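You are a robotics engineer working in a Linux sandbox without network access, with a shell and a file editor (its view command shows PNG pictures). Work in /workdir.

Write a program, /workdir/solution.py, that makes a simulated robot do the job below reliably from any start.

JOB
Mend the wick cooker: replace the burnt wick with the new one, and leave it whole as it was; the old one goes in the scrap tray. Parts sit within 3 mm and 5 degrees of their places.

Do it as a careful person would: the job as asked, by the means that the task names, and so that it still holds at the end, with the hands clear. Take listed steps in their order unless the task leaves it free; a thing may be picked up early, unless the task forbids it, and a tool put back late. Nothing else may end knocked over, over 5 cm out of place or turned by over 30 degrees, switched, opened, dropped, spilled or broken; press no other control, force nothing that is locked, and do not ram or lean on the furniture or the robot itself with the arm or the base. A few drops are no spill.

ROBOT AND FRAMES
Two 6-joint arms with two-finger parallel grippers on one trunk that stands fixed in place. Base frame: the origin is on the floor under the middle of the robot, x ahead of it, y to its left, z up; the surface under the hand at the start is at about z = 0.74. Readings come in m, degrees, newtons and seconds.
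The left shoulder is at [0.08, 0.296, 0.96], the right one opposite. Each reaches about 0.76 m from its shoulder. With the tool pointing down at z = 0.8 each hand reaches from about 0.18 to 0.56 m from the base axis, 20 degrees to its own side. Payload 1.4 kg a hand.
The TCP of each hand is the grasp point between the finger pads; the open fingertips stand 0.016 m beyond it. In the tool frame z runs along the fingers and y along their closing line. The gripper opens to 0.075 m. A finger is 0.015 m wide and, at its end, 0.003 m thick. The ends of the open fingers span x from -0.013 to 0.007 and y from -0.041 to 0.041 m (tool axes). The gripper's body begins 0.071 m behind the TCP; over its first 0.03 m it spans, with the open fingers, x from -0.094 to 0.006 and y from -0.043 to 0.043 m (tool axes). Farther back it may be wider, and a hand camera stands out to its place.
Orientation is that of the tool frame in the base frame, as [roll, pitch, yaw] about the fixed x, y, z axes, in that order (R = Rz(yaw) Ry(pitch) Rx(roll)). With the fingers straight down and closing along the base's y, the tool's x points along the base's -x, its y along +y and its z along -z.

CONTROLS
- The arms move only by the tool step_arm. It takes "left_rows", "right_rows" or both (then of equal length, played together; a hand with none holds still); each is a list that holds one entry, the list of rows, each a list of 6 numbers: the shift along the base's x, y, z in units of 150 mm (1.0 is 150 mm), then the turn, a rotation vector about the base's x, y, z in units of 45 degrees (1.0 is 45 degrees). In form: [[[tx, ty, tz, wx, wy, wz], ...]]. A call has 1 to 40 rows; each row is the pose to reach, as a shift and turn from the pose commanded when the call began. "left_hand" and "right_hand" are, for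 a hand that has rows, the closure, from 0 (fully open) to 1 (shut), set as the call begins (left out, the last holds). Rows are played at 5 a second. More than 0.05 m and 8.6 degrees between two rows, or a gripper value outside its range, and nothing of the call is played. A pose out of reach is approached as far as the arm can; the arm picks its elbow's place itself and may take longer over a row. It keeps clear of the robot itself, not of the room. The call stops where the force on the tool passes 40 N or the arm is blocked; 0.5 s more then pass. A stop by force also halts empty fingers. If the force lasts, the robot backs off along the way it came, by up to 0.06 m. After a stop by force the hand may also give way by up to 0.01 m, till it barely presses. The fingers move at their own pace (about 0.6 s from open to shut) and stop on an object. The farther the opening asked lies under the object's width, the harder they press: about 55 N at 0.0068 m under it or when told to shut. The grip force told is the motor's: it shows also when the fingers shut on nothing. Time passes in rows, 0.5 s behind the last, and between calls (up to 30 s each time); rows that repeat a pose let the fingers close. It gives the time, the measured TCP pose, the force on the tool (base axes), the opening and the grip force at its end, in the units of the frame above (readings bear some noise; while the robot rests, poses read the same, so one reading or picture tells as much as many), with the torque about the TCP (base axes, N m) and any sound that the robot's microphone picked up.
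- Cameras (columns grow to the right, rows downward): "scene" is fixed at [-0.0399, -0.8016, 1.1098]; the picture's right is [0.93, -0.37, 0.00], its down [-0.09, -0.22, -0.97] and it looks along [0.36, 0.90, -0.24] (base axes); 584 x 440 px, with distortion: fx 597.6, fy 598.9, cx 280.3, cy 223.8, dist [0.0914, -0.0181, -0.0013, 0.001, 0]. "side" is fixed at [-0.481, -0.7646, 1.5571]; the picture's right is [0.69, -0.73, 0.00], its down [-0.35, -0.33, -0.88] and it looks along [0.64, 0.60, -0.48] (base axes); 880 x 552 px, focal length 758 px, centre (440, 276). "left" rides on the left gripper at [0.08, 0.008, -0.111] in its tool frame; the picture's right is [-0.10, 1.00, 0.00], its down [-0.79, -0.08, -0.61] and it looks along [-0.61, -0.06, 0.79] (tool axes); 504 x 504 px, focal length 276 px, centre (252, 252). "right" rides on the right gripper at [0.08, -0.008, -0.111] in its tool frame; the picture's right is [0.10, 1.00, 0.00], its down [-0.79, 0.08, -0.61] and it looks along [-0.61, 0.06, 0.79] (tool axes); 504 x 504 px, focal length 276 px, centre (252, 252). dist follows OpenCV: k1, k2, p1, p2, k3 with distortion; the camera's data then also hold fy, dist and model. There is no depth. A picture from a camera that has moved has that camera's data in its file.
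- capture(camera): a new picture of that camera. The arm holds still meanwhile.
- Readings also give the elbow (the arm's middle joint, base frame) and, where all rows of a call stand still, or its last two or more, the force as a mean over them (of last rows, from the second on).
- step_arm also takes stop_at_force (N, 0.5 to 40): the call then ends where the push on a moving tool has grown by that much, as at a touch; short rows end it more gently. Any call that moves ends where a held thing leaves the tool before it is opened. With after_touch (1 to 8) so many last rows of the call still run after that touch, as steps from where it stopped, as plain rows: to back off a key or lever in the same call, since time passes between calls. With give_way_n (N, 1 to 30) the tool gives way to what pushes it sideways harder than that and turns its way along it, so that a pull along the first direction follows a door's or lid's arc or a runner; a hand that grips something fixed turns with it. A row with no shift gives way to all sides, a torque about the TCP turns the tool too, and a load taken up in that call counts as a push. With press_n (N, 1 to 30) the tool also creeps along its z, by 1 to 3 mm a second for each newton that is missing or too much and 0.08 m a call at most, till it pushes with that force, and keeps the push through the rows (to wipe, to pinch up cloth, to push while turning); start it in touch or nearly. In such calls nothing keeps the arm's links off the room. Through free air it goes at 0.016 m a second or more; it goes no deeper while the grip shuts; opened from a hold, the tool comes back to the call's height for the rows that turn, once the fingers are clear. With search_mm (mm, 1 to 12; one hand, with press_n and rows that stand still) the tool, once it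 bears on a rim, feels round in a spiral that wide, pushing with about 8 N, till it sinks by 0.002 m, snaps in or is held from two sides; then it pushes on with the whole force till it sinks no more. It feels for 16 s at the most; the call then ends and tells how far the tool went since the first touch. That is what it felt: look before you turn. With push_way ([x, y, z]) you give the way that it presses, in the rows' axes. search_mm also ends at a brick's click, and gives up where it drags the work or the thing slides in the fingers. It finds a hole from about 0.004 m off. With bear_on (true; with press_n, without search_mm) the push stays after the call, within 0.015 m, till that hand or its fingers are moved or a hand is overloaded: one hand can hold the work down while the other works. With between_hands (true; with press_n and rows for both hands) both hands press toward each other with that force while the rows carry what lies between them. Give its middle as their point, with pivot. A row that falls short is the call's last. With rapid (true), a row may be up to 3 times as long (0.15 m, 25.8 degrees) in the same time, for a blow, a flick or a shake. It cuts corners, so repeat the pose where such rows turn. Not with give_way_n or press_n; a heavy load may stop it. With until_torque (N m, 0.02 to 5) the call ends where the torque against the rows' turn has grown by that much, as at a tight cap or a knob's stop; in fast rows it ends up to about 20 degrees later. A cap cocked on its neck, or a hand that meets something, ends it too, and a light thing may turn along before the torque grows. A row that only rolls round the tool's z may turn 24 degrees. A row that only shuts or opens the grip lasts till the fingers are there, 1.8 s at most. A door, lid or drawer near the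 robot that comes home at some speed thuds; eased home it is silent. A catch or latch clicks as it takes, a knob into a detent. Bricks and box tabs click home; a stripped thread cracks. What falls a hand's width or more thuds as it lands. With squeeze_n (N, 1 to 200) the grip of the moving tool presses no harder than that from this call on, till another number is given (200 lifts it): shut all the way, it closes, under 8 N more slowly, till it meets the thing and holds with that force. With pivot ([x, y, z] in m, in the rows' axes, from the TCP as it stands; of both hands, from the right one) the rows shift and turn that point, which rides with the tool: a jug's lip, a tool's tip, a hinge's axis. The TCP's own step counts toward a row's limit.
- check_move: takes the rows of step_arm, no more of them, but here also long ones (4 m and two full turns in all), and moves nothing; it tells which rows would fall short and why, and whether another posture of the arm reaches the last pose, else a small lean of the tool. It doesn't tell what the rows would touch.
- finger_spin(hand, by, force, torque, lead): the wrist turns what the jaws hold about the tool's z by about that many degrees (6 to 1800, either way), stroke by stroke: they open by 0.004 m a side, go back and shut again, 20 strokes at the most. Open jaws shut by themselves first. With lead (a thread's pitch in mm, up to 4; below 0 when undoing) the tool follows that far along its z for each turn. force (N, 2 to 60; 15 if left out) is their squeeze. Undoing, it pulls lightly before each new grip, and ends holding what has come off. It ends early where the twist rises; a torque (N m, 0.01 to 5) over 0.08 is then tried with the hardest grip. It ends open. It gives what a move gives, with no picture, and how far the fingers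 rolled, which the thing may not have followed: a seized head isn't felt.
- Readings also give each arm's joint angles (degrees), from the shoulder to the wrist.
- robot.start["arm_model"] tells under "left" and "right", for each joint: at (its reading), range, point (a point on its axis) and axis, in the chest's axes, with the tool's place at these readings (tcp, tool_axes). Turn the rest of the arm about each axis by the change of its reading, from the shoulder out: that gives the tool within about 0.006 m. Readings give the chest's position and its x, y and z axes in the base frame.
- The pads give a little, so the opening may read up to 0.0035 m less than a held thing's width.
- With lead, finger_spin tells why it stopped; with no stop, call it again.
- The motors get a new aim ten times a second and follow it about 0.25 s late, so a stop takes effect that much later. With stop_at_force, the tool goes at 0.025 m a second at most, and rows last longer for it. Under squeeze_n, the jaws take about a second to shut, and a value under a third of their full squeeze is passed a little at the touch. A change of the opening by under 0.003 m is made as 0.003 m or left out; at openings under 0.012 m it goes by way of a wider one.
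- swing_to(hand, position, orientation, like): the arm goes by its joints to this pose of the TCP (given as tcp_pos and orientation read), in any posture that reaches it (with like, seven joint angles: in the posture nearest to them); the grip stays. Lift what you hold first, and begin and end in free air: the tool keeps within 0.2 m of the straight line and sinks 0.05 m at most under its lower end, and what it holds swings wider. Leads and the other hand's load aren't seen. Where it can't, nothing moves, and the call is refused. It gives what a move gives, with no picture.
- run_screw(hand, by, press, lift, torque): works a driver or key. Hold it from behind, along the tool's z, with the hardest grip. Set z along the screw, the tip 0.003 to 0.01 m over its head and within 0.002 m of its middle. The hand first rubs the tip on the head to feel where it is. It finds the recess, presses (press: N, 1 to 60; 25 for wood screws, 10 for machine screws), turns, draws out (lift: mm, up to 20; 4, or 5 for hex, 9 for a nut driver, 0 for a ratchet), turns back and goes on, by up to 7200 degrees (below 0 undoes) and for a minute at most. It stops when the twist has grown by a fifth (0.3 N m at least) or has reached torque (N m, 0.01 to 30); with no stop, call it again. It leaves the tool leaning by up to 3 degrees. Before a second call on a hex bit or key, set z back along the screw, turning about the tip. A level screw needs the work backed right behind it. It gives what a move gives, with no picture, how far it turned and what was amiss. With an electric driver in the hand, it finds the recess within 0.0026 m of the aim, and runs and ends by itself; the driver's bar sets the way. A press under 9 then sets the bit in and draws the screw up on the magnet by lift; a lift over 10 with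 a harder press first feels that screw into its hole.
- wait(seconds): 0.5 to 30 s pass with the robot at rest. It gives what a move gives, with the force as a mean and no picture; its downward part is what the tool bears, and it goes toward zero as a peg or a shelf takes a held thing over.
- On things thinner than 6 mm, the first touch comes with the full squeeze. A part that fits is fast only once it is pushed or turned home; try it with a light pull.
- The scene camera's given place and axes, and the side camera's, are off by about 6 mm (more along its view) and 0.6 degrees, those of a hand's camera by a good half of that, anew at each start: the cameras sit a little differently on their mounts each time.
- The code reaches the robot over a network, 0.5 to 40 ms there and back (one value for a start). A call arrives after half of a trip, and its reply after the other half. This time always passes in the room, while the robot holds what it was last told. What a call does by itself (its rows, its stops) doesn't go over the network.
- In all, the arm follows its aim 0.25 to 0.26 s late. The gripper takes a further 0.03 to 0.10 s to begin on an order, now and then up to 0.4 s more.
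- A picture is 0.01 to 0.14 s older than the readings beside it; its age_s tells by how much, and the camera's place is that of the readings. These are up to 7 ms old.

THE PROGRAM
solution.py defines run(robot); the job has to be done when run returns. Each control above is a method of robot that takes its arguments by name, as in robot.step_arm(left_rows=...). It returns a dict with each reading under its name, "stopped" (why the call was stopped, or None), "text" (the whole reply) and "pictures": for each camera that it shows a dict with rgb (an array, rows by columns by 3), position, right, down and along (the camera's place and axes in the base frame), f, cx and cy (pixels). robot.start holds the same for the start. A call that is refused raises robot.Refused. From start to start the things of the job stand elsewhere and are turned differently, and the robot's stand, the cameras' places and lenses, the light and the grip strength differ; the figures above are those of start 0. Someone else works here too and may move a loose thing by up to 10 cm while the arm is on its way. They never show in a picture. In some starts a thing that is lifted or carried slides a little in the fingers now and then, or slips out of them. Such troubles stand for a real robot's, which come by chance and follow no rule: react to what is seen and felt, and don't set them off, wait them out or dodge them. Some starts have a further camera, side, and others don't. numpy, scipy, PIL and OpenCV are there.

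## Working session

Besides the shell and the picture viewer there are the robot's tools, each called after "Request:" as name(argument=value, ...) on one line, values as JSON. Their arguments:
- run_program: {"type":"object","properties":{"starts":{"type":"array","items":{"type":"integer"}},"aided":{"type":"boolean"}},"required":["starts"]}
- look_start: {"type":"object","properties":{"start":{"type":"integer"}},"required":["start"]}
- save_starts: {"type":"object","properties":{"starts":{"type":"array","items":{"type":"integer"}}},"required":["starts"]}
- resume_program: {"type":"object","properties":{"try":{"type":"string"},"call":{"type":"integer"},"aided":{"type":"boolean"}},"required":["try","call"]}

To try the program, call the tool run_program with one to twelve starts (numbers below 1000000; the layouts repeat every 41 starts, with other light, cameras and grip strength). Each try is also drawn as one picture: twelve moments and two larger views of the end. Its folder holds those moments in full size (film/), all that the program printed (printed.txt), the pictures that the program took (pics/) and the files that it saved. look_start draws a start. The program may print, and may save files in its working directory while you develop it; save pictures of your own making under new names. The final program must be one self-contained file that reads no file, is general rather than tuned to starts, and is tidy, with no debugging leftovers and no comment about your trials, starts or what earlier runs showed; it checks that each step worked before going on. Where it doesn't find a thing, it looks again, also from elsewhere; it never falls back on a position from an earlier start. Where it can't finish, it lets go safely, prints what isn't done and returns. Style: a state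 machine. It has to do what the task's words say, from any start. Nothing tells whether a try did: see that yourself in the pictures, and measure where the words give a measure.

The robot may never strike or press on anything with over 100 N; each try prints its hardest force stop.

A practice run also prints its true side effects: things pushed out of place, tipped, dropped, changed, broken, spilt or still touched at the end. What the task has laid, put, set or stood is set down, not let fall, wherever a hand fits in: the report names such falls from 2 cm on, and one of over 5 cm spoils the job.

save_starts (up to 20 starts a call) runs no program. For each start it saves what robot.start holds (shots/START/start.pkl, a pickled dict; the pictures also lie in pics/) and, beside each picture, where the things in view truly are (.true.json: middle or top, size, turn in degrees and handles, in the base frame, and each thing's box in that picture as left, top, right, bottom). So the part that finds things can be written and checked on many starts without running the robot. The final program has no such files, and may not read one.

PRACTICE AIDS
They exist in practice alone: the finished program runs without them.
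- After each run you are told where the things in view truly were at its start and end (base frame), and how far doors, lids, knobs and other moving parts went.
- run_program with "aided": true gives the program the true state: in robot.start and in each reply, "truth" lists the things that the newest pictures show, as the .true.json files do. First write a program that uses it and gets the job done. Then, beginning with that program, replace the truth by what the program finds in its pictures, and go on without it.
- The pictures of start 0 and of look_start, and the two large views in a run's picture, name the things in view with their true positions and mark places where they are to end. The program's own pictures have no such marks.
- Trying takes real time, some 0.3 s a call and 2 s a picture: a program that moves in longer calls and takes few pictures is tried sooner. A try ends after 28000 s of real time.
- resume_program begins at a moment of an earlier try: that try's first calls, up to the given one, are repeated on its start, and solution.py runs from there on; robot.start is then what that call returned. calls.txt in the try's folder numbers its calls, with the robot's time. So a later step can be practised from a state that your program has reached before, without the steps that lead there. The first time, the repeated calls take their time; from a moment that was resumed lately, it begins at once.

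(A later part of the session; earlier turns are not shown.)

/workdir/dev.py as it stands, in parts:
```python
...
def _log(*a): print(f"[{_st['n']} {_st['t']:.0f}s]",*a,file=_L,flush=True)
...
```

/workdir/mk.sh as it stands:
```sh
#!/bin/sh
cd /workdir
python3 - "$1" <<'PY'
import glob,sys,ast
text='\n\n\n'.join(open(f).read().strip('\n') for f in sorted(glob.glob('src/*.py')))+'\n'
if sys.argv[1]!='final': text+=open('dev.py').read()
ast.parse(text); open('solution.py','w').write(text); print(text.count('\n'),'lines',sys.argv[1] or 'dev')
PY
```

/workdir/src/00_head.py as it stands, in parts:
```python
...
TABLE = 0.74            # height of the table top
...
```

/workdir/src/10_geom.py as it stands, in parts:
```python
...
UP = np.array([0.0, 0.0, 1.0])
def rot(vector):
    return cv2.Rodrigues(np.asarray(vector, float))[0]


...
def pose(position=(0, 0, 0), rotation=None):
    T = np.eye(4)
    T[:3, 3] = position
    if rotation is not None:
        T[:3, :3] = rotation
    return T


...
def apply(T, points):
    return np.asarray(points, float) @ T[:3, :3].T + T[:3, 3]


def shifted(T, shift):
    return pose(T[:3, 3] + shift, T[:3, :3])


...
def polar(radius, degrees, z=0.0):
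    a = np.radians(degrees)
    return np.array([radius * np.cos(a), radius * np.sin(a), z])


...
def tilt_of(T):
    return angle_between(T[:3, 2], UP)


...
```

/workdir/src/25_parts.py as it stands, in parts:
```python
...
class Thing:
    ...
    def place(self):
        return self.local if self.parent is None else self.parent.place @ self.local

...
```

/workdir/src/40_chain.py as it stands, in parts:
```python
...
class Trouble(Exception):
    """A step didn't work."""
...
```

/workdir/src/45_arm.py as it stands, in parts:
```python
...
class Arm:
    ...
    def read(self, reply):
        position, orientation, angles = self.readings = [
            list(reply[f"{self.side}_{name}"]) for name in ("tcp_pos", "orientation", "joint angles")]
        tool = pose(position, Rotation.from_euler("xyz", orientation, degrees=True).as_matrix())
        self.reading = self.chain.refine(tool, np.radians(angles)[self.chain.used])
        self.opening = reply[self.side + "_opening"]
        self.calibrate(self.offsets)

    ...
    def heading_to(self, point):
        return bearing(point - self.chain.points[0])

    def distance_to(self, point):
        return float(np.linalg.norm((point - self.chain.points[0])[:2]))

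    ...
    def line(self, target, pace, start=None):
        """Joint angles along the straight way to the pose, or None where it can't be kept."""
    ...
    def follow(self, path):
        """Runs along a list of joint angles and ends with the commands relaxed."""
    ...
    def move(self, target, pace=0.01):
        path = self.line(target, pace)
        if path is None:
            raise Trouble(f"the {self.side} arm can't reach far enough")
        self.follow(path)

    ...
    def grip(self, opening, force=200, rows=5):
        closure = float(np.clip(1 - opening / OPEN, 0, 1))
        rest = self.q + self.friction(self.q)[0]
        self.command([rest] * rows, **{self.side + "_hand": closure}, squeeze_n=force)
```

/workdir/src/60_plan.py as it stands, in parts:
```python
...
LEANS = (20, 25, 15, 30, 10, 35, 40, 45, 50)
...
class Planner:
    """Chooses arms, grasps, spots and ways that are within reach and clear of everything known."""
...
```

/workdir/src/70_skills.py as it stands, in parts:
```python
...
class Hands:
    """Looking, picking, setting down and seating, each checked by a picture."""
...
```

```bash
cd /workdir && cat src/45_arm.py | sed -n 1,200p; cat ev.sh; ls runs | tail -5
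```

```text
COARSE = spread(0.004, 0.005, 2, 3)
FINE = spread(0.0014, 0.002, 1.2, 1.5)
FINEST = spread(0.0007, 0.0025, 0.8, 0.6)


class Arm:
    """One arm with its hand and camera.

    Its joints read wrong by offsets that are learnt from pictures. They also sag and stick, so each command
    leads its joint by what the load and the friction take, and the last millimetres are made by short pulses."""

    PLAY = np.radians([0.42, 0.23, 1.07, 1.3, 1.0, 0.78])           # what friction takes from a moving joint
    PLAY_PER_LEVER = np.radians([0, 3.3, 0, 0, 0, 0])
    PLAY_PER_NEWTON = np.radians([0, 0.08, 0, 0, 0, 0])
    SAG_PER_LEVER = np.radians([0, 0.55, 0.85, 0, 0, 0])
    COMPLIANCE = 1 / np.array([80, 80, 80, 14, 10, 10])             # radians per N m
    BREAKAWAY = np.array([2.6, 1.58, 1.55, 1.2, 1.45, 1.65])        # the least pulse that moves a joint, in plays
    PULSE_GAIN = np.array([0.65, 0.8, 0.6, 0.42, 0.42, 0.5])
    PULSE_SCATTER = np.radians([0.09, 0.3, 0.24, 0.12, 0.05, 0.08])
    LONGEST_PULSE = np.radians(0.7)
    STILL = np.radians(0.12)
    LIMIT_MARGIN = np.radians([[5, 5], [5, 5], [24, 5], [5, 5], [8, 8], [5, 5]]) * [1, -1]

    def __init__(self, robot, side):
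        self.robot, self.side = robot, side
        self.chain = Chain(robot.start, side)
        self.offsets = np.zeros(6)
        self.doubt = np.diag(np.radians([1.0, 1.5, 1.5, 3.0, 2.0, 2.0]) ** 2)
        self.read(robot.start)
        self.aim, self.adrift = self.reading, True
        self.looked_from = self.q
        self.stuck = np.zeros(6)
        self.mount = self.load = None

    def read(self, reply):
        position, orientation, angles = self.readings = [
            list(reply[f"{self.side}_{name}"]) for name in ("tcp_pos", "orientation", "joint angles")]
        tool = pose(position, Rotation.from_euler("xyz", orientation, degrees=True).as_matrix())
        self.reading = self.chain.refine(tool, np.radians(angles)[self.chain.used])
        self.opening = reply[self.side + "_opening"]
        self.calibrate(self.offsets)

    def anchor(self):
        """Commands the very pose that the arm reads. Rows only change the command, which is unknown after a stop."""
        (position, orientation, angles), here = self.readings, self.reading
        with contextlib.suppress(self.robot.Refused):
            self.read(self.robot.swing_to(hand=self.side, position=position, orientation=orientation, like=angles))
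            self.aim, self.adrift = here, False

    def calibrate(self, offsets):
        self.offsets, self.q = offsets, self.reading + offsets
        self.place, self.jacobian = self.chain.forward(self.q)

    def picture(self):
        picture = self.robot.capture(camera=self.side)["pictures"][self.side]
        if self.mount is None:
            axes = squared([picture[key] for key in ("right", "down", "along")]).T
            self.mount = inverse(self.chain.forward(self.reading)[0]) @ pose(picture["position"], axes)
        drift = 0.001 + 0.008 * np.linalg.norm(self.q - self.looked_from)
        self.doubt = self.doubt + np.eye(6) * drift ** 2
        self.looked_from = self.q
        return picture

    def heading_to(self, point):
        return bearing(point - self.chain.points[0])

    def distance_to(self, point):
        return float(np.linalg.norm((point - self.chain.points[0])[:2]))

    def joints(self, target, near=None):
        """Joint angles for a pose of the tool, well within the limits, or None."""
        if near is None:
            near = np.radians([-self.heading_to(target[:3, 3]), 20, 85, 45, 90, 0])
        q, miss = self.chain.solve(target, near)
        low, high = (self.chain.limits + self.LIMIT_MARGIN).T
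        free = (q >= np.minimum(low, self.q - 0.01)) & (q <= np.maximum(high, self.q + 0.01))
        return q if miss < 0.001 and free.all() else None

    def line(self, target, pace, start=None):
        """Joint angles along the straight way to the pose, or None where it can't be kept."""
        q = self.q if start is None else start
        begin = self.chain.forward(q)[0]
        step = difference(target, begin)
        n = int(max(np.linalg.norm(step[:3]), 0.25 * np.linalg.norm(step[3:])) / pace) + 1
        path = []
        for k in range(n):
            q = self.joints(nudged(begin, step * (k + 1) / n), q)
            if q is None:
                return None
            path.append(q)
        return path

    def friction(self, q):
        """The lead that holds the arm and its load at q, and the further lead that keeps each joint moving."""
        tool, jacobian = self.chain.forward(q)
        sag, play = self.SAG_PER_LEVER * jacobian[2], self.PLAY + self.PLAY_PER_LEVER * np.abs(jacobian[2])
        if self.load:
            lift = self.load.weight * UP
            sag += self.COMPLIANCE * (np.r_[lift, np.cross(tool[:3, :3] @ self.load.local[:3, 3], lift)] @ jacobian)
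            play += self.PLAY_PER_NEWTON * self.load.weight
        return sag, play

    def command(self, aims, **options):
        """Plays joint aims as rows."""
        joints, poses = [self.aim], [self.chain.forward(self.aim)[0]]
        for aim in aims:
            aim = np.clip(aim - self.offsets, *(self.chain.limits + [0.005, -0.005]).T)
            step = difference(self.chain.forward(aim)[0], poses[-1])
            n = int(max(np.linalg.norm(step[:3]) / 0.045, np.linalg.norm(step[3:]) / np.radians(7.8))) + 1
            for q in np.linspace(joints[-1], aim, n + 1)[1:]:
                joints.append(q)
                poses.append(self.chain.forward(q)[0])
        for first in range(0, len(poses) - 1, 40):
            steps = [difference(T, poses[first]) for T in poses[first + 1:first + 41]]
            rows = [(step / np.repeat([0.15, np.pi / 4], 3)).tolist() for step in steps]
            reply = self.robot.step_arm(**{self.side + "_rows": [rows]}, **options)
            self.read(reply)
            self.aim = joints[first + len(rows)]
            if reply["stopped"] or "short" in reply["text"] or "commanded pose is now" in reply["text"]:
                self.aim, self.adrift = self.reading, True
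                raise Trouble(f"the {self.side} arm {reply['stopped'] or 'fell short'}")

    def follow(self, path):
        """Runs along a list of joint angles and ends with the commands relaxed."""
        if self.adrift:
            self.anchor()
        path = np.array([self.q, *path])
        ways = np.zeros_like(path)
        for joint in range(6):
            mark = 0
            for k in range(1, len(path)):
                change = path[k, joint] - path[mark, joint]
                if abs(change) > self.STILL:
                    ways[mark + 1:k + 1, joint], mark = np.sign(change), k
            ways[mark + 1:, joint] = ways[mark, joint]
        ways[0] = 0.8 * ways[1]
        sags, plays = np.array([self.friction(q) for q in path]).swapaxes(0, 1)
        aims = list(path + sags + ways * plays)
        self.command(aims + [aims[-1], aims[-1], path[-1] + sags[-1]])

    def move(self, target, pace=0.01):
        path = self.line(target, pace)
        if path is None:
            raise Trouble(f"the {self.side} arm can't reach far enough")
        self.follow(path)

    def pulse(self, change):
        """Shifts the joints a little; where that is less than a stick-slip jump, by a brief command."""
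        before, size = self.q, np.abs(change)
        sag, play = self.friction(before)
        way, brief = np.sign(change) * (size > np.radians(0.04)), size < self.LONGEST_PULSE
        lead = np.where(brief, self.BREAKAWAY * play + size / self.PULSE_GAIN, play + size) + self.stuck
        rest, push = before + sag, way * lead
        self.command([rest + push * ~brief] * (1 if brief.all() else 3) + [rest + push, rest + way * size / 2])
        idle = way * (self.q - before) < 0.3 * size
        self.stuck = np.where(way == 0, self.stuck, np.minimum(self.stuck + 0.2 * play, 0.8 * play) * idle)

    def error(self, target, point=(0, 0, 0)):
        """The shift of a point of the tool, and the turn, that are missing to the pose."""
        return np.r_[apply(target, point) - apply(self.place, point), difference(target, self.place)[3:]]

    def miss(self, target, tolerance, point=(0, 0, 0)):
        """The largest of the errors, in tolerances."""
        return float(np.abs(self.error(target, point) / tolerance).max())

    def steer(self, target, tolerance, point=(0, 0, 0)):
        """One pulse toward the pose, by those joints that gain more than they scatter. False if none would."""
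        moves, turns = self.jacobian[:3], self.jacobian[3:]
        effect = np.vstack([moves + np.cross(turns.T, self.place[:3, :3] @ point).T, turns]) / tolerance[:, None]
        error = self.error(target, point) / tolerance
        scatter = (np.linalg.norm(effect, axis=0) * self.PULSE_SCATTER) ** 2

        def option(used):
            change = np.linalg.lstsq(effect * used, error, rcond=None)[0] * used
            return np.sum((error - effect @ change) ** 2) + scatter @ used, change

        change = min(map(option, itertools.product((0, 1), repeat=6)), key=lambda pair: pair[0])[1]
        if change.any():
            self.pulse(change * min(1, 0.04 / np.abs(change).max()))
        return change.any()

    def settle(self, target, tolerance, point=(0, 0, 0)):
        """Brings the tool, and above all the given point of it, to the pose."""
        if self.miss(target, COARSE, point) > 2:
            self.move(target, 0.008)
        for _ in range(8):
            if self.miss(target, tolerance, point) < 1 or not self.steer(target, tolerance, point):
                break

    def grip(self, opening, force=200, rows=5):
        closure = float(np.clip(1 - opening / OPEN, 0, 1))
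        rest = self.q + self.friction(self.q)[0]
        self.command([rest] * rows, **{self.side + "_hand": closure}, squeeze_n=force)

#!/bin/sh
# ev.sh run from to : condensed events
awk -v a=$2 -v b=$3 '{n=substr($1,2)+0; if(n>=a&&n<=b)print}' runs/$1*/log.txt | grep -v "follow\|settle\|pulse\|TEXT\|== recover\|fit cooker q[^|]*$" | sed -E 's/ off \[.*//; s/^\[([0-9]*) [0-9]*s\]/\1/; s/ d\[[^]]*\]//g; s/fit cooker[^|]*\|/fit/; s/\.[0-9]([] ])/\1/g; s/ +/ /g' | awk '/LOOK/{if(l)print l; l=$0; next} /fit/&&l{sub(/^[0-9]+ /,""); l=l " :" $0; next} {if(l)print l; l=""; print} END{if(l)print l}' | cut -c1-${4:-170}
032_start368
032_start369
032_start370
032_start371
032_start372
```

```bash
cd /workdir && cat src/50_scene.py
```

```text
# ---------------------------------------------------------------- what is where

GOOD_MATCH, FAIR_MATCH, FOUND_MATCH = 0.6, 0.45, 0.52
CRISP_MATCH = 0.75      # asked of the tray, whose rim also matches the foot of its wall quite well
STANDING = spread(0.02, 0.0003, 0.1, 15)
STEADY = spread(0.005, 0.0003, 0.1, 2)
SEATED = spread(0.003, 0.003, 2, 10)
HELD = spread(0.008, 0.006, 4, 10)
FALLEN = spread(0.012, 0.012, 10, 15)


class TableMap:
    """The parts of the table that some picture has shown bare."""

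    CELL = 0.005
    CORNER = np.array([0.05, -0.8])

    def __init__(self):
        x, y = np.meshgrid(np.arange(170), np.arange(320), indexing="ij")
        self.points = np.dstack([np.dstack([x, y]) * self.CELL + self.CORNER, np.full(x.shape, TABLE)])
        self.bare = np.zeros(x.shape, bool)

    def within(self, centre, radius):
        return np.linalg.norm(self.points[..., :2] - centre[:2], axis=-1) < radius

    def add(self, view, cooker):
        """Takes in those table-like stretches of the picture that reach the cooker or what is known to be table."""
        pixels = view.project(self.points).round().astype(int)
        inside = view.inside(pixels) & (np.linalg.norm(self.points - view.eye, axis=-1) < 0.75)
        labels = view.patches[pixels[..., 1] * inside, pixels[..., 0] * inside] * inside
        known = self.bare | self.within(cooker.place[:3, 3], 0.15)
        for label in np.unique(labels[known & (labels > 0)]):
            patch = labels == label
            if (patch & known).sum() > max(60, 0.04 * patch.sum()):
                self.bare |= patch

    def room(self, also_free=()):
        """For each cell, the distance to the nearest one that may be taken or beyond the table."""
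        free = self.bare
        for thing in also_free:
            free = free | self.within(thing.place[:3, 3], thing.radius + 0.03)
        return cv2.distanceTransform(np.pad(free, 1).astype(np.uint8), cv2.DIST_L2, 5)[1:-1, 1:-1] * self.CELL

    def tops(self, thing, reach):
        """For each cell, how high the thing rises over the table within reach of it."""
        points, tops = apply(thing.place, thing.shape.cloud), np.zeros(self.bare.shape, np.float32)
        np.maximum.at(tops, self.cells(points), points[:, 2] - TABLE)
        return cv2.dilate(tops, cv2.getStructuringElement(cv2.MORPH_ELLIPSE, (1 + 2 * round(reach / self.CELL),) * 2))

    def cells(self, points):
        index = np.round((points[..., :2] - self.CORNER) / self.CELL).astype(int)
        return tuple(np.clip(index, 0, np.array(self.bare.shape) - 1).T)


class Scene:
    """The things of the job, and the ways to find them in pictures."""

    def __init__(self):
        self.cooker = Thing("cooker", cooker_shape(), is_green, ring_points(0.07, DECK + 0.0001))
        self.tray = Thing("scrap tray", tray_shape(), is_red, ring_points(0.055, TRAY_FLOOR + 0.0001))
        ring = np.vstack([ring_points(0.074, z) for z in (-0.0001, 0.0059)])
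        knob = np.vstack([ring_points(0.003, 0.0991, 6), ring_points(0.0077, 0.092, 8)])
        cloth = np.vstack([ring_points(0.0255, 0.0501), ring_points(0.0281, 0.043)])
        self.support = Part("pan support", support_shape(), is_dark, ring, 120, body=SUPPORT_RING, weight=3.0,
                            pad=0.017, width=0.0064, opening=0.026, force=200, seat=LEG_TOP, entry=PIN_TOP, clear=0.18)
        self.chimney = Chimney("chimney", chimney_shape(), is_brass, knob, 120, body=CHIMNEY_TUBE, weight=1.4,
                               pad=0.091, width=0.015, opening=0.03, force=200,
                               seat=DECK, entry=COLLAR_TOP, clear=0.133)
        self.burnt, self.fresh = (
            Part(name, wick_shape(), colour, cloth, 0, body=WICK_TUBE, weight=0.4,
                 pad=0.029, width=0.055, opening=OPEN, force=30, seat=DECK, entry=TUBE_TOP, clear=0.127)
            for name, colour in (("burnt wick", is_dark), ("new wick", is_pale)))
        self.parts = [self.support, self.chimney, self.burnt, self.fresh]
        self.things = [self.cooker, self.tray, *self.parts]
        for part in (self.support, self.chimney, self.burnt):
            part.parent, part.local = self.cooker, pose(part.seat * UP)
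        self.table = TableMap()

    def look(self, arm):
        return View(arm.picture(), arm, self.things)

    def map_table(self, view):
        if self.cooker.known:
            self.table.add(view, self.cooker)

    def standing(self):
        """The things whose places are known and that no hand holds."""
        return [thing for thing in self.things if thing.known and not isinstance(thing.parent, Arm)]

    def home(self, part):
        return self.tray if part is self.burnt else self.cooker

    def is_home(self, part):
        """Whether the part is where the job wants it at the end."""
        if part.parent is not self.home(part):
            return False
        if part is self.burnt:
            return not part.fallen
        turned = wrap(turn_of(part.local), part.period) if part.period else 0
        offset = np.linalg.norm((part.local[:3, 3] - part.seat * UP) / [0.005, 0.005, 0.003])
        return offset < 1 and max(tilt_of(part.local), abs(turned)) < 4

    @staticmethod
    def freedoms(thing):
        """How far the thing and what carries it may be from where they are believed to be."""
        return {link: FALLEN if link.fallen else STANDING if link.parent is None else SEATED
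                for link in thing.lineage()[::-1]}

    def bearer(self, part, place):
        """What a part at this place rests on: the tray, the cooker, or None for the table."""
        middle = apply(place, part.shape.middle)
        if self.tray.known and (np.abs(apply(inverse(self.tray.place), middle))[:2] < TRAY_SIZE[:2] / 2).all():
            return self.tray
        if self.cooker.known and np.linalg.norm((middle - self.cooker.place[:3, 3])[:2]) < 0.1:
            return self.cooker
        return None

    # ---- measuring

    @staticmethod
    def measure_mount(view):
        """How well the fingers in the picture matched, and where the camera sits on its hand by them."""
        arm = view.arm
        fingers = Thing("fingers", finger_edges(arm.opening, arm.side, inverse(arm.mount)))
        fingers.parent, fingers.local = arm, arm.mount
        view.things, view.hand = [fingers], None
        starts = [arm.mount @ pose([x, y, 0]) for x, y in itertools.product((-0.004, 0, 0.004), repeat=2)]
        fit = max((Fit(view, {fingers: spread(0.004, 0.004, 0.35, 0.35)}, MIDDLING, {fingers: start})
                   for start in starts), key=lambda fit: fit.quality)
        return fit.quality, arm.mount @ inverse(fit.locals[fingers]) @ arm.mount

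    def accept_best(self, fits, least=FAIR_MATCH):
        """Takes the best of the fits that match well enough.

        Only a stripe or knob tells which way round a fallen tube lies, and its spokes how the chimney is turned."""
        best = max((fit for fit in fits if fit.quality >= least), key=lambda fit: fit.merit, default=None)
        if best is None:
            return False
        for part in best.free:
            if part.fallen and part is not self.support:
                flipped = best.varied(part, part.end_for_end)
                by_knob = flipped.votes[part] > best.votes[part] and flipped.quality >= least
                if by_knob if part is self.chimney else flipped.score > best.score + 0.03:
                    best = flipped
            if part is self.chimney:
                spun = (best.varied(part, pose(rotation=rot_z(turn))) for turn in (-24, -16, -8, 8, 16, 24))
                best = max(best, *spun, key=lambda fit: fit.merit)
        best.accept()
        return True

    def overlap(self, part, place, shape=None):
        """How deep the part would be in the table or in another thing at this place; below 0 if it would float."""
        shape = shape or part.shape
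        gaps = [gap(shape, place, other.shape, other.place) for other in self.standing() if other is not part]
        return -min([apply(place, shape.cloud)[:, 2].min() - TABLE, *gaps])

    def refit(self, view, free):
        """Measures standing things that should be about where they are believed to be."""
        fits = [Fit(view, free, schedule).polished() for schedule in (NARROW, WIDE)]
        if max(fit.quality for fit in fits) < (CRISP_MATCH if self.tray in free else GOOD_MATCH):
            best = max(fits, key=lambda fit: fit.score)
            worst = min(free, key=best.matches.get)
            steps = np.diag(free[worst] * np.repeat([0.7, 2], 3))[:6 if worst.period else 5]
            for step in np.vstack([steps, -steps]):
                if np.abs(step[:3]).max() > 0.002 or np.abs(step[3:]).max() > 0.03:
                    start = {worst: worst.relative(nudged(worst.place, step))}
                    fits.append(Fit(view, free, WIDE[1:], start).polished())
            fits += [Fit(view, free, WIDE, aim=aim).polished() for aim in view.other_aims() + view.other_heights()]
        if max(fit.quality for fit in fits) < FOUND_MATCH:
            fits += [fit for fit in self.shifted_fits(view, free) if fit.quality > FOUND_MATCH and not fit.miscoloured]
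        return self.accept_best(fits)

    @staticmethod
    def shifted_fits(view, free):
        """Fits that begin some centimetres aside, as far as the two arms can disagree on where a thing is."""
        base = next(iter(free))
        return [Fit(view, free, WIDE, {base: shifted(base.local, shift)}).polished()
                for shift in (*ring_points(0.024, 0, 8), *ring_points(0.042, 0, 12))]

    def calibrate(self, view):
        """Corrects the arm by the things in view. One that shows well but doesn't agree with the rest is lost."""
        in_view = [thing for thing in self.standing() if thing.parent is None and view.shown(thing) > 0.4]
        for count in range(len(in_view), 0, -1):
            for agreeing in itertools.combinations(in_view, count):
                if self.refit(view, {thing: STEADY + spread(thing.slack, 0, 0, 0) for thing in agreeing}):
                    for thing in in_view:
                        if thing not in (self.cooker, *agreeing) and view.shown(thing) > 0.8:
                            thing.lose()
                    return

    def refit_load(self, view):
        """Measures the part in the hand, which may have slid down or swung between the fingers."""
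        arm, part = view.arm, view.arm.load
        fits = [Fit(view, {part: HELD}, NARROW).polished()]
        if fits[0].quality < GOOD_MATCH:
            for drop, swung in itertools.product(np.arange(-0.016, 0.025, 0.008), (0, -12, 12)):
                hand = nudged(arm.place, np.r_[-drop * UP, np.radians(swung) * arm.place[:3, 1]])
                fit = Fit(view, {part: HELD}, WIDE[1:], {part: part.relative(hand @ part.local)}).polished()
                if fit.merit > fits[0].merit and self.overlap(part, fit.places[part]) < 0.005:
                    fits.append(fit)
        return self.accept_best(fits)

    # ---- finding

    def find_cooker(self, view):
        cooker = self.cooker
        free = {cooker: spread(0.04, 0.0003, 0.1, 20)}
        fits = [Fit(view, free, WIDE[:1] + WIDE, {cooker: guess @ pose(rotation=rot_z(turn))})
                for guess in colour_guesses(view, cooker, 0.095, 0.05) for turn in range(0, 120, 20)]
        fits = [fit for fit in fits if fit.shown > 0.7 and fit.score > FAIR_MATCH and not fit.miscoloured]
        if not self.accept_best(fits):
            return False
        choices = [cooker.local @ pose(rotation=rot_z(turn)) for turn in (0, 120, 240)]
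        cooker.local = max(choices, key=lambda choice: self.knob_match(view, choice))
        return True

    def knob_match(self, view, place):
        """How well one of the three turns that the legs allow puts the knob and the filler cap."""
        if self.cooker.last_seen is not None:
            return -abs(turn_of(inverse(self.cooker.last_seen) @ place))
        brass = np.vstack([ring_points(0.006, 0.0641, 6) + polar(0.0682, 31),
                           ring_points(0.007, 0, 6)[:, [0, 2, 1]] + [0, -0.107, 0.0623]])
        self.cooker.local = place
        colours = view.sample(view.project(apply(place, brass)))
        return view.match(self.cooker) + 0.05 * is_brass(colours, view.white).mean()

    def find_tray(self, view):
        tray = self.tray
        fits = [Fit(view, {tray: STANDING}, WIDE, {tray: guess @ pose(rotation=rot_z(turn))})
                for guess in colour_guesses(view, tray, 0.068, 0.028) for turn in range(0, 180, 30)]
        fits = [fit for fit in fits if fit.shown > 0.7 and fit.spills[tray] < 0.04 and not fit.miscoloured]
        return self.accept_best(fits)

    def drop_guesses(self, part):
        """Where the part would be if it had fallen straight down from where it was last seen."""
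        last = part.last_seen
        guesses = [shifted(last, -drop * UP) for drop in (0, 0.012, 0.024) if last[2, 3] - drop > TABLE]
        upright = rot_z(turn_of(last))
        if self.bearer(part, last) is self.cooker:
            return guesses + [pose(apply(self.cooker.place, (part.seat + lift) * UP), upright) for lift in (0, 0.012)]
        return guesses + [pose([*last[:2, 3], TABLE], upright)]

    def guesses(self, view, part):
        """Batches of guesses, each with its freedom: under the part's last place, upright, lying, on the cooker."""
        lost = part.last_seen is not None

        def ends(place):
            """The ways round in which the part can be where its body is guessed."""
            ways = [place, place @ part.end_for_end] if part is not self.support else [place]
            return [way for way in ways if (way[2, 2] > -0.7 or lost and not part.period)
                    and (part is self.chimney or view.colour_vote(part, way) >= 0)]

        def batch(rests, count, around=TABLE_MIDDLE, reach=0.9):
            places = best_apart(outline_guesses(view, part.body, rests, around, reach), count,
                                allowed=lambda place: ends(place) and self.overlap(part, place, part.body) < 0.015)
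            turns = range(0, 120, 15) if part is self.support else [0]
            return [way @ pose(rotation=rot_z(turn)) for place in places for way in ends(place) for turn in turns]

        if lost:
            yield self.drop_guesses(part), FALLEN
        yield batch(part.rests([0]), 4), STANDING
        if lost and part is not self.support:
            yield batch(part.rests([90]), 8), FALLEN
        if lost and self.cooker.known and view.shown(self.cooker) > 0.5:
            rests = part.rests(np.linspace(0, 90, 10 if part is self.support else 7), np.arange(0, PIN_TOP, 0.0275))
            yield batch(rests, 6, self.cooker.place[:3, 3], 0.12), FALLEN

    def credible(self, part, fit):
        """Whether the fit has the part resting in a way it can, and matches well enough for a place so likely."""
        place = fit.places[part]
        middle, tilt = apply(place, part.shape.middle), tilt_of(place)
        if any(np.linalg.norm(apply(wick.place, wick.shape.middle) - middle) < 0.04
               for wick in (self.burnt, self.fresh) if wick.known and wick.parent is not self.cooker):
            return False
        propped = any(gap(part.shape, place, other.shape, other.place) < 0.008
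                      for other in self.standing() if other is not part)
        over_table = propped or part.last_seen is None or self.table.bare[self.table.within(middle, 0.03)].any()
        least = FAIR_MATCH + 0.07 * (tilt > 25) + 0.18 * (not over_table)
        return (fit.quality > least and fit.shown > 0.5 and not fit.miscoloured
                and -0.008 < self.overlap(part, place) < 0.006 and (propped or abs(wrap(tilt, 90)) < 13)
                and fit.view.shows_through(part, place) < 0.2)

    def find_part(self, view, part, batches):
        """Tries the batches of guesses for a part whose place isn't known."""
        if part.last_seen is not None and self.cooker.known and view.shown(self.cooker) > 0.5:
            self.refit(view, {self.cooker: STEADY})
        found = []
        for guesses, freedom in batches:
            fits = [Fit(view, {part: freedom}, WIDE[1:], {part: guess}).polished() for guess in guesses]
            found += [fit for fit in fits if self.credible(part, fit)]
            if any(fit.quality > GOOD_MATCH + 0.05 for fit in found):
                break
        if not self.accept_best(found, FOUND_MATCH):
            return False
        place = part.place
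        if part.period and part.last_seen is not None:
            turned = turn_of(inverse(part.last_seen) @ place)
            place = place @ pose(rotation=rot_z(wrap(turned, part.period) - turned))
        part.put(place, self.bearer(part, place))
        part.fallen |= part.parent is not None or tilt_of(place) > 0.5 or abs(place[2, 3] - TABLE) > 0.001
        return True

    def find_again(self, view, part):
        """Whether this picture bears out a find; if not, the part is lost as before."""
        guesses = [shifted(part.place, shift) for shift in (np.zeros(3), *ring_points(0.015, 0, 4))]
        part.parent, part.local = None, None
        return self.find_part(view, part, [(guesses, FALLEN)])

    def find(self, view, thing):
        if thing is self.cooker:
            return self.find_cooker(view)
        if thing is self.tray:
            return self.find_tray(view)
        return self.find_part(view, thing, self.guesses(view, thing))
```

```bash
cd /workdir && cat >> dev.py <<'EOF'
_TOPPLE=1
if _TOPPLE:
    _olower=Hands.lower
    def _lower(h,arm,tool):
        part=arm.load
        if part.name=='chimney' and not _st.get('top') and not part.tipped and not part.last_seen is not None:
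            _st['top']=1
            head=arm.heading_to(part.place[:3,3]); axis=polar(1,head+90); T0=arm.place
            edge=part.place[:3,3]+polar(part.radius,head); lift=TABLE+0.006-edge[2]
            try:
                for ang in (15,30,42,52):
                    arm.move(shifted(pose(edge)@pose(rotation=rot(np.radians(ang)*axis))@pose(-edge)@T0,lift*UP),0.01)
            except Trouble: _log('TEST could not tilt at',ang)
            _log('TEST TOPPLE',part.place[:3,3]*1e3,tilt_of(part.place),arm.distance_to(part.place[:3,3]))
            arm.grip(0.05,rows=4)
            p=arm.line(shifted(arm.place,0.05*UP),0.01)
            if p: arm.follow(p)
            raise Trouble('TEST topple')
        return _olower(h,arm,tool)
    Hands.lower=_lower
EOF
./mk.sh; awk 'length>120' src/*.py
```

```text
2375 lines dev
```

Request:
run_program(starts=[366,337,340,343])

```text
start 366: the program ran to its end; ended at 415 s after 228 calls; force stops 0; side effects: none; picture: runs/034_start366/film.png
truly, at the start (base frame, m): wick cooker middle [0.319, 0.188, 0.816], turned -133.0 degrees; new wick middle [0.45, -0.008, 0.765], turned -115.0 degrees; burner chimney middle [0.324, 0.183, 0.844], turned -133.0 degrees; pan support middle [0.325, 0.183, 0.897], turned -133.0 degrees; burnt wick middle [0.324, 0.183, 0.82], turned -133.0 degrees; stove scrap top [0.25, -0.08, 0.744], turned -90.0 degrees; scrap tray middle [0.25, -0.08, 0.754], turned -90.0 degrees; cooker leaflet middle [0.637, 0.077, 0.873], turned -89.0 degrees
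truly, at the end (base frame, m): wick cooker middle [0.319, 0.188, 0.816], turned -133.0 degrees; new wick middle [0.324, 0.183, 0.82], turned -104.0 degrees; burner chimney middle [0.324, 0.184, 0.844], turned -133.0 degrees; pan support middle [0.325, 0.183, 0.897], turned -133.0 degrees; burnt wick middle [0.249, -0.078, 0.769], turned 168.0 degrees; stove scrap top [0.25, -0.08, 0.744], turned -90.0 degrees
set_down: TEST topple
The cooker has its new wick and is whole again; the burnt wick is in the scrap tray.
calls 228 looks 69 robot s 414.9 real s 494 cpu 33

start 337: the program ran to its end; ended at 690 s after 377 calls; force stops 0; side effects: none; picture: runs/034_start337/film.png
truly, at the start (base frame, m): wick cooker middle [0.516, 0.184, 0.816], turned -61.0 degrees; new wick middle [0.612, -0.068, 0.765], turned -132.0 degrees; burner chimney middle [0.522, 0.187, 0.844], turned -61.0 degrees; pan support middle [0.523, 0.188, 0.897], turned -61.0 degrees; burnt wick middle [0.522, 0.187, 0.82], turned -61.0 degrees; stove scrap top [0.4, -0.18, 0.744], turned -90.0 degrees; scrap tray middle [0.4, -0.18, 0.754], turned -90.0 degrees
truly, at the end (base frame, m): wick cooker middle [0.516, 0.184, 0.816], turned -61.0 degrees; new wick middle [0.523, 0.187, 0.82], turned 150.0 degrees; burner chimney middle [0.522, 0.188, 0.844], turned -61.0 degrees; pan support middle [0.522, 0.188, 0.897], turned -61.0 degrees; burnt wick middle [0.403, -0.18, 0.769], turned -120.0 degrees; stove scrap top [0.4, -0.18, 0.744], turned -90.0 degrees
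set_down: TEST topple
take: the new wick is too far out for this grasp
fit: the left arm stopped in row 17 (left hand): the held thing left the tool; the commanded pose is now the measured one
The cooker has its new wick and is whole again; the burnt wick is in the scrap tray.
calls 377 looks 112 robot s 690.2 real s 787 cpu 74

start 340: the program ran to its end; ended at 491 s after 270 calls; force stops 0; side effects: none; picture: runs/034_start340/film.png
truly, at the start (base frame, m): wick cooker middle [0.407, 0.172, 0.816], turned -60.0 degrees; new wick middle [0.478, -0.166, 0.765], turned 84.0 degrees; burner chimney middle [0.413, 0.176, 0.844], turned -60.0 degrees; pan support middle [0.414, 0.176, 0.897], turned -60.0 degrees; burnt wick middle [0.413, 0.176, 0.82], turned -60.0 degrees; stove scrap top [0.3, -0.23, 0.744], turned -90.0 degrees; scrap tray middle [0.3, -0.23, 0.754], turned -90.0 degrees
truly, at the end (base frame, m): wick cooker middle [0.407, 0.172, 0.816], turned -60.0 degrees; new wick middle [0.413, 0.176, 0.82], turned 147.0 degrees; burner chimney middle [0.414, 0.176, 0.844], turned -60.0 degrees; pan support middle [0.414, 0.177, 0.897], turned -60.0 degrees; burnt wick middle [0.302, -0.229, 0.769], turned -123.0 degrees; stove scrap top [0.3, -0.23, 0.744], turned -90.0 degrees; scrap tray middle [0.3, -0.23, 0.754], turned -90.0 degrees
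set_down: TEST topple
take: the left arm stopped in row 8 (left hand): the held thing left the tool; the commanded pose is now the measured one
The cooker has its new wick and is whole again; the burnt wick is in the scrap tray.
calls 270 looks 85 robot s 490.9 real s 576 cpu 46

start 343: the program ran to its end; ended at 412 s after 237 calls; force stops 0; side effects: none; picture: runs/034_start343/film.png
truly, at the start (base frame, m): wick cooker middle [0.475, 0.311, 0.816], turned -106.0 degrees; new wick middle [0.508, 0.018, 0.765], turned 117.0 degrees; burner chimney middle [0.482, 0.309, 0.844], turned -106.0 degrees; pan support middle [0.483, 0.309, 0.897], turned -106.0 degrees; burnt wick middle [0.482, 0.309, 0.82], turned -106.0 degrees; stove scrap top [0.35, -0.08, 0.744], turned -90.0 degrees; scrap tray middle [0.35, -0.08, 0.754], turned -90.0 degrees
truly, at the end (base frame, m): wick cooker middle [0.475, 0.311, 0.816], turned -106.0 degrees; new wick middle [0.482, 0.309, 0.82], turned 151.0 degrees; burner chimney middle [0.481, 0.309, 0.844], turned -106.0 degrees; pan support middle [0.482, 0.309, 0.897], turned -106.0 degrees; burnt wick middle [0.347, -0.078, 0.769], turned -156.0 degrees; stove scrap top [0.35, -0.08, 0.744], turned -90.0 degrees
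set_down: TEST topple
The cooker has its new wick and is whole again; the burnt wick is in the scrap tray.
calls 237 looks 71 robot s 411.5 real s 499 cpu 47
```

```bash
cd /workdir && for s in 366 337 340 343; do echo "#### $s"; n=$(grep -m1 "TEST TOPPLE" runs/034_start$s/log.txt | sed -E 's/^\[([0-9]+) .*/\1/'); ./ev.sh 034_start$s $n $((n+75)) 150 | grep -v "LOOK" | head -30; done
```

```text
#### 366
64 !!TROUBLE the left arm can't reach far enough
64 TEST could not tilt at 15
64 TEST TOPPLE [559 384 753] 0.07219124111648155 0.5062156112521254
65 grip l 0.05 -> 0.0496
66 !!TROUBLE TEST topple
67 grip l 0 -> 0.0
68 grip l 0.03 -> 0.0301
69 == search chimney
73 plan burnt wick left cost 0 lean 20 swing -20 to scrap tray [253 -79 744]
73 == pick left burnt wick 
77 grip l 0.075 -> 0.075
84 grip l 0 -> 0.055
88 plan burnt wick left cost 0 lean 20 swing -20 to scrap tray [253 -79 744]
88 == set_down left scrap tray 
98 grip l 0.075 -> 0.075
100 plan new wick left cost 0 lean 20 swing 0 to cooker [318 189 794]
100 == pick left new wick 
104 grip l 0.075 -> 0.075
110 grip l 0 -> 0.055
114 plan new wick left cost 0 lean 20 swing -0 to cooker [318 189 794]
114 == seat left 
138 grip l 0.075 -> 0.0746
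#### 337
80 !!TROUBLE the left arm can't reach far enough
80 TEST could not tilt at 30
80 TEST TOPPLE [352 67 758] 14.644893841772513 0.37370397104209896
81 grip l 0.05 -> 0.0498
82 !!TROUBLE TEST topple
83 grip l 0 -> 0.0
84 grip l 0.03 -> 0.03
85 == search chimney
89 plan burnt wick left cost 1 lean 30 swing 0 to scrap tray [410 -175 744]
89 == pick left burnt wick 
92 grip l 0.075 -> 0.0743
99 grip l 0 -> 0.0554
103 plan burnt wick left cost 0 lean 30 swing -0 to scrap tray [410 -175 744]
103 == set_down left scrap tray 
115 grip l 0.075 -> 0.075
117 plan new wick right cost 3 lean 35 swing 0 to table [455 -5 740]
117 == pick right new wick 
125 grip r 0.075 -> 0.0746
133 !!TROUBLE the new wick is too far out for this grasp
133 plan new wick right cost 8 lean 45 swing -20 to table [455 -5 740]
133 == pick right new wick 
135 grip r 0.075 -> 0.0746
144 grip r 0 -> 0.0553
148 plan new wick right cost 4 lean 45 swing -20 to table [455 -5 740]
148 == set_down right 
#### 340
66 !!TROUBLE the left arm can't reach far enough
66 TEST could not tilt at 42
66 TEST TOPPLE [279 34 767] 29.496714889266677 0.3447224211672705
67 grip l 0.05 -> 0.05
67 !!TROUBLE TEST topple
68 grip l 0 -> 0.0
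69 grip l 0.03 -> 0.03
69 == search chimney
73 plan burnt wick left cost 1 lean 30 swing 0 to scrap tray [311 -226 744]
73 == pick left burnt wick 
76 grip l 0.075 -> 0.0749
82 grip l 0 -> 0.0547
86 plan burnt wick left cost 0 lean 30 swing 0 to scrap tray [311 -226 744]
86 == set_down left scrap tray 
97 grip l 0.075 -> 0.0747
99 plan new wick right cost 0 lean 20 swing -0 to table [395 -65 740]
99 == pick right new wick 
104 grip r 0.075 -> 0.075
110 grip r 0 -> 0.0555
116 plan new wick right cost 0 lean 20 swing 0 to table [395 -65 740]
116 == set_down right 
123 grip r 0.075 -> 0.0749
125 plan new wick left cost 0 lean 20 swing 20 to cooker [418 182 794]
125 == pick left new wick 
130 grip l 0.075 -> 0.0747
#### 343
63 !!TROUBLE the left arm can't reach far enough
63 TEST could not tilt at 15
63 TEST TOPPLE [529 505 752] 0.21471546484838833 0.5122108476753433
64 grip l 0.05 -> 0.0496
65 !!TROUBLE TEST topple
66 grip l 0 -> 0.0
67 grip l 0.03 -> 0.0301
68 == search chimney
73 plan burnt wick left cost 0 lean 20 swing 0 to scrap tray [348 -80 744]
73 == pick left burnt wick 
76 grip l 0.075 -> 0.0746
84 grip l 0 -> 0.055
88 plan burnt wick left cost 0 lean 20 swing 0 to scrap tray [348 -80 744]
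88 == set_down left scrap tray 
99 grip l 0.075 -> 0.0746
101 plan new wick left cost 0 lean 20 swing -0 to cooker [483 319 795]
101 == pick left new wick 
105 grip l 0.075 -> 0.0746
112 grip l 0 -> 0.055
116 plan new wick left cost 0 lean 20 swing -0 to cooker [483 319 795]
116 == seat left 
137 grip l 0.075 -> 0.0749
```

```bash
cd /workdir && python3 - <<'EOF'
s=open('dev.py').read()
s=s[:s.index('_TOPPLE=1')]
s+='''_TOPPLE=1
if _TOPPLE:
    _olower=Hands.lower; _oplan2=Planner.plan
    def _plan2(pl,part,*a,**k):
        global LEANS
        keep=LEANS
        if part.name=='chimney' and not _st.get('top'): LEANS=(50,45)
        try: return _oplan2(pl,part,*a,**k)
        finally: LEANS=keep
    Planner.plan=_plan2
    def _lower(h,arm,tool):
        part=arm.load
        if part.name=='chimney' and not _st.get('top') and not part.tipped and part.last_seen is None:
            _st['top']=1
            head=arm.heading_to(part.place[:3,3]); axis=polar(1,head+90); T0=arm.place
            for ang in (15,30,42,54):
                T=pose(T0[:3,3],rot(np.radians(ang)*axis)@T0[:3,:3])
                T=shifted(T,(TABLE+0.008-apply(T@part.local,part.shape.cloud)[:,2].min())*UP)
                for pull in (-0.06,-0.04,-0.02,0,0.02,0.04,0.06,0.08):
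                    p=arm.line(shifted(T,-polar(pull,head)),0.01) if (pull>=0 or ang==54) else None
                    if p: arm.follow(p); break
                else: _log('TEST could not tilt at',ang)
            _log('TEST TOPPLE',part.place[:3,3]*1e3,tilt_of(part.place),arm.distance_to(part.place[:3,3]))
            arm.grip(0.05,rows=4)
            p=arm.line(shifted(arm.place,0.05*UP-polar(0.02,head)),0.01)
            if p: arm.follow(p)
            raise Trouble('TEST topple')
        return _olower(h,arm,tool)
    Hands.lower=_lower
'''
open('dev.py','w').write(s)
EOF
./mk.sh
```

```text
2384 lines dev
```

Request:
run_program(starts=[366,340,343])

```text
start 366: the program ran to its end; ended at 718 s after 381 calls; force stops 0; side effects: none; picture: runs/035_start366/film.png
truly, at the start (base frame, m): wick cooker middle [0.319, 0.188, 0.816], turned -133.0 degrees; new wick middle [0.45, -0.008, 0.765], turned -115.0 degrees; burner chimney middle [0.324, 0.183, 0.844], turned -133.0 degrees; pan support middle [0.325, 0.183, 0.897], turned -133.0 degrees; burnt wick middle [0.324, 0.183, 0.82], turned -133.0 degrees; stove scrap top [0.25, -0.08, 0.744], turned -90.0 degrees; scrap tray middle [0.25, -0.08, 0.754], turned -90.0 degrees; cooker leaflet middle [0.637, 0.077, 0.873], turned -89.0 degrees
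truly, at the end (base frame, m): wick cooker middle [0.319, 0.188, 0.816], turned -133.0 degrees; new wick middle [0.324, 0.183, 0.82], turned -100.0 degrees; burner chimney middle [0.323, 0.183, 0.844], turned -133.0 degrees; pan support middle [0.324, 0.183, 0.897], turned -133.0 degrees; burnt wick middle [0.251, -0.078, 0.769], turned 167.0 degrees; stove scrap top [0.25, -0.08, 0.744], turned -90.0 degrees
set_down: TEST topple
fit: the left arm stopped in row 12 (left hand): the held thing left the tool; the commanded pose is now the measured one
take: the chimney isn't between the fingers
The cooker has its new wick and is whole again; the burnt wick is in the scrap tray.
calls 381 looks 117 robot s 717.8 real s 880 cpu 75

start 340: the program ran to its end; ended at 547 s after 199 calls; force stops 0; side effects: none; picture: runs/035_start340/film.png
truly, at the start (base frame, m): wick cooker middle [0.407, 0.172, 0.816], turned -60.0 degrees; new wick middle [0.478, -0.166, 0.765], turned 84.0 degrees; burner chimney middle [0.413, 0.176, 0.844], turned -60.0 degrees; pan support middle [0.414, 0.176, 0.897], turned -60.0 degrees; burnt wick middle [0.413, 0.176, 0.82], turned -60.0 degrees; stove scrap top [0.3, -0.23, 0.744], turned -90.0 degrees; scrap tray middle [0.3, -0.23, 0.754], turned -90.0 degrees
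truly, at the end (base frame, m): wick cooker middle [0.407, 0.172, 0.816], turned -60.0 degrees; new wick middle [0.478, -0.166, 0.765], turned 84.0 degrees; burner chimney middle [0.299, 0.004, 0.779], turned -32.0 degrees; pan support middle [0.413, 0.427, 0.757], turned -11.0 degrees; burnt wick middle [0.413, 0.176, 0.82], turned -60.0 degrees; stove scrap top [0.3, -0.23, 0.744], turned -90.0 degrees; scrap tray middle [0.3, -0.23, 0.754], turned -90.0 degrees
take: the left arm stopped in row 6 (left hand): the held thing left the tool; the commanded pose is now the measured one
set_down: TEST topple
take: the chimney has been moved
take: the chimney has been moved
take: the chimney has been moved
take: the chimney has been moved
take: the chimney has been moved
take: the chimney has been moved
take: the chimney has been moved
take: the chimney has been moved
take: the chimney has been moved
take: the chimney isn't where it was
take: the chimney isn't where it was
Not done: the pan support isn't in its place; the chimney isn't in its place; the burnt wick isn't in its place; the new wick isn't in its place; the cooker still has its burnt wick
calls 199 looks 50 robot s 546.8 real s 588 cpu 124

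start 343: the program ran to its end; ended at 1210 s after 290 calls; force stops 0; side effects: stove chimney on the floor; picture: runs/035_start343/film.png
truly, at the start (base frame, m): wick cooker middle [0.475, 0.311, 0.816], turned -106.0 degrees; new wick middle [0.508, 0.018, 0.765], turned 117.0 degrees; burner chimney middle [0.482, 0.309, 0.844], turned -106.0 degrees; pan support middle [0.483, 0.309, 0.897], turned -106.0 degrees; burnt wick middle [0.482, 0.309, 0.82], turned -106.0 degrees; stove scrap top [0.35, -0.08, 0.744], turned -90.0 degrees; scrap tray middle [0.35, -0.08, 0.754], turned -90.0 degrees
truly, at the end (base frame, m): wick cooker middle [0.475, 0.311, 0.816], turned -106.0 degrees; new wick middle [0.508, 0.018, 0.765], turned 117.0 degrees; burner chimney middle [-0.731, 1.521, 0.039], turned -29.0 degrees; pan support middle [0.364, 0.524, 0.757], turned -55.0 degrees; burnt wick middle [0.482, 0.309, 0.82], turned -106.0 degrees; stove scrap top [0.35, -0.08, 0.744], turned -90.0 degrees
set_down: TEST topple
set_down: the left arm stopped in row 31 (left hand): the held thing left the tool; the commanded pose is now the measured one
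find: the chimney can't be found
find: the chimney can't be found
find: the chimney can't be found
find: the chimney can't be found
find: the chimney can't be found
Not done: the pan support isn't in its place; the chimney isn't in its place; the burnt wick isn't in its place; the new wick isn't in its place; the cooker still has its burnt wick
calls 290 looks 117 robot s 1209.8 real s 1591 cpu 601
```

```bash
cd /workdir; for s in 366 340 343; do echo "#### $s"; n=$(grep -m1 "TEST TOPPLE" runs/035_start$s/log.txt | sed -E 's/^\[([0-9]+) .*/\1/'); ./ev.sh 035_start$s $n $((n+55)) 160 | head -42; done
```

```text
#### 366
70 TEST TOPPLE [401 358 780] 53.52517511037258 0.3459901870763597
71 grip l 0.05 -> 0.0496
71 !!TROUBLE TEST topple
72 grip l 0 -> 0.0051
73 grip l 0.03 -> 0.0302
73 == search chimney
74 LOOK 23 left [481 369 850] :nofit []
77 LOOK 24 left [327 336 998] :fit chimney q0.85 at[449 351] 25 z40 tilt90
80 LOOK 25 right [373 176 955] :fit chimney q0.81 at[457 350] -93 z40 tilt89
80 plan chimney left cost 26 lean 5 swing -75 to table [354 668 779]
80 == pick left chimney 
84 grip l 0.03 -> 0.0302
85 LOOK 26 left [549 362 848] :fit chimney q0.85 at[455 352] -93 z39 tilt90
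87 LOOK 27 left [543 366 815] :fit chimney q0.56 at[454 353] -93 z39 tilt90
91 LOOK 28 left [544 366 788] :fit chimney q0.84 at[452 357] -101 z39 tilt90
94 LOOK 29 left [541 371 789] :fit chimney q0.67 at[452 356] -101 z39 tilt90
95 grip l 0 -> 0.015
96 LOOK 30 left [541 371 789] :fit chimney q0.76 z39 tilt89.5
99 LOOK 31 left [540 372 822] :fit chimney q0.84 z72 tilt89.7
101 LOOK 32 left [538 368 845] :fit chimney q0.86 z95 tilt89.8
101 plan chimney left cost 12 lean 4 swing 75 to table [423 599 779]
101 == set_down left 
106 LOOK 33 left [370 671 823] :fit chimney q0.87 z69 tilt87.7
110 LOOK 34 left [371 672 793] :fit chimney q0.82 z42 tilt89.9
111 grip l 0.03 -> 0.0299
113 LOOK 35 left [372 672 846] :fit chimney q0.67 at[423 595] 7 z43 tilt91
113 plan chimney left cost 25 lean 60 swing 0 to table [425 610 740]
113 == pick left chimney 
117 grip l 0.03 -> 0.0299
118 LOOK 36 left [352 662 843] :fit chimney q0.91 at[421 594] 4 z42 tilt90
120 LOOK 37 left [359 667 817] :fit chimney q0.87 at[421 594] 6 z42 tilt91
123 LOOK 38 left [363 669 788] :fit chimney q0.84 at[421 594] 3 z42 tilt91
124 grip l 0 -> 0.015
125 LOOK 39 left [363 669 788] :fit chimney q0.84 z41 tilt91.2
#### 340
98 TEST TOPPLE [276 -24 782] 53.63438967599107 0.35053903622570437
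99 grip r 0.05 -> 0.0498
99 !!TROUBLE TEST topple
100 grip r 0 -> 0.0
101 grip r 0.03 -> 0.03
101 == search chimney
102 LOOK 29 right [312 27 836] :fit chimney q0.64 at[267 -33] -68 z41 tilt91
106 LOOK 30 left [244 73 1000] :fit chimney q0.70 at[269 -34] -84 z39 tilt91
106 plan chimney right cost 16 lean 0 swing -74 to table [213 71 779]
106 == pick right chimney 
111 grip r 0.03 -> 0.03
112 LOOK 31 right [315 39 843] :fit chimney q0.71 at[312 32] 20 z39 tilt90
112 !!TROUBLE the chimney has been moved
113 plan chimney right cost 27 lean 45 swing -79 to table [245 10 740]
113 == pick right chimney 
117 grip r 0.03 -> 0.03
118 LOOK 32 right [274 -68 831] :fit chimney q0.74 at[265 -30] -60 z36 tilt91
118 !!TROUBLE the chimney has been moved
119 plan chimney right cost 14 lean 0 swing -74 to table [213 71 779]
119 == pick right chimney 
124 grip r 0.03 -> 0.03
125 LOOK 33 right [297 51 836] :fit chimney q0.67 at[312 33] -6 z40 tilt90
125 !!TROUBLE the chimney has been moved
126 plan chimney right cost 27 lean 50 swing -79 to table [260 -35 740]
126 == pick right chimney 
130 grip r 0.03 -> 0.03
131 LOOK 34 right [266 -58 839] :fit chimney q0.74 at[266 -31] -59 z35 tilt91
131 !!TROUBLE the chimney has been moved
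132 plan chimney right cost 16 lean 0 swing -74 to table [213 71 779]
132 == pick right chimney 
136 grip r 0.03 -> 0.03
137 LOOK 35 right [299 49 835] :fit chimney q0.67 at[312 33] 10 z39 tilt90
137 !!TROUBLE the chimney has been moved
138 plan chimney right cost 28 lean 50 swing -79 to table [260 -35 740]
138 == pick right chimney 
142 grip r 0.03 -> 0.03
143 LOOK 36 right [265 -58 837] :fit chimney q0.76 at[267 -31] -60 z34 tilt90
143 !!TROUBLE the chimney has been moved
144 plan chimney right cost 21 lean 0 swing -74 to table [213 71 779]
144 == pick right chimney 
148 grip r 0.03 -> 0.03
149 LOOK 37 right [322 30 833] :fit chimney q0.70 at[312 33] -3 z39 tilt90
#### 343
68 TEST could not tilt at 54
68 TEST TOPPLE [439 466 778] 40.76790207443035 0.4143767993957181
69 grip l 0.05 -> 0.0496
70 !!TROUBLE TEST topple
71 grip l 0 -> 0.0
72 grip l 0.03 -> 0.0301
72 == search chimney
73 LOOK 23 left [473 480 908] :fit chimney q0.72 at[464 479] 2 z40 tilt90
76 LOOK 24 left [486 389 976] :fit chimney q0.86 at[466 476] -100 z37 tilt90
76 plan chimney left cost 34 lean 20 swing -81 to table [349 207 779]
76 == pick left chimney 
79 grip l 0.075 -> 0.0746
80 LOOK 25 left [504 492 859] :fit chimney q0.76 at[467 478] -95 z38 tilt90
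82 LOOK 26 left [508 492 833] :fit chimney q0.76 at[467 478] -93 z38 tilt90
84 LOOK 27 left [508 493 808] :fit chimney q0.74 at[467 477] -96 z37 tilt90
85 grip l 0 -> 0.0694
86 LOOK 28 left [509 493 811] :fit chimney q0.73 z37 tilt90.3
89 LOOK 29 left [508 493 845] :fit chimney q0.77 z71 tilt90.3
91 LOOK 30 left [514 491 863] :fit chimney q0.77 z88 tilt90.3
91 plan chimney left cost 13 lean 20 swing -81 to table [349 207 779]
91 == set_down left 
93 !!TROUBLE the left arm stopped in row 31 (left hand): the held thing left the tool; the commanded pose is now the measured one
94 grip l 0 -> 0.0
95 grip l 0.03 -> 0.0301
97 == search chimney
98 LOOK 31 left [330 383 947] :fit chimney q0.56 at[289 -9] 18 z42 tilt86
102 LOOK 32 right [303 -36 952] :nofit []
105 LOOK 33 left [264 388 1006] :nofit []
108 LOOK 34 right [206 185 1033] :nofit []
111 LOOK 35 left [506 379 976] :nofit []
113 LOOK 36 left [495 578 952] :nofit []
115 LOOK 37 left [503 180 977] :nofit []
117 LOOK 38 left [304 388 1030] :nofit []
119 LOOK 39 left [316 253 1029] :nofit []
121 LOOK 40 left [271 149 1028] :nofit []
123 LOOK 41 left [188 73 1032] :nofit []
```

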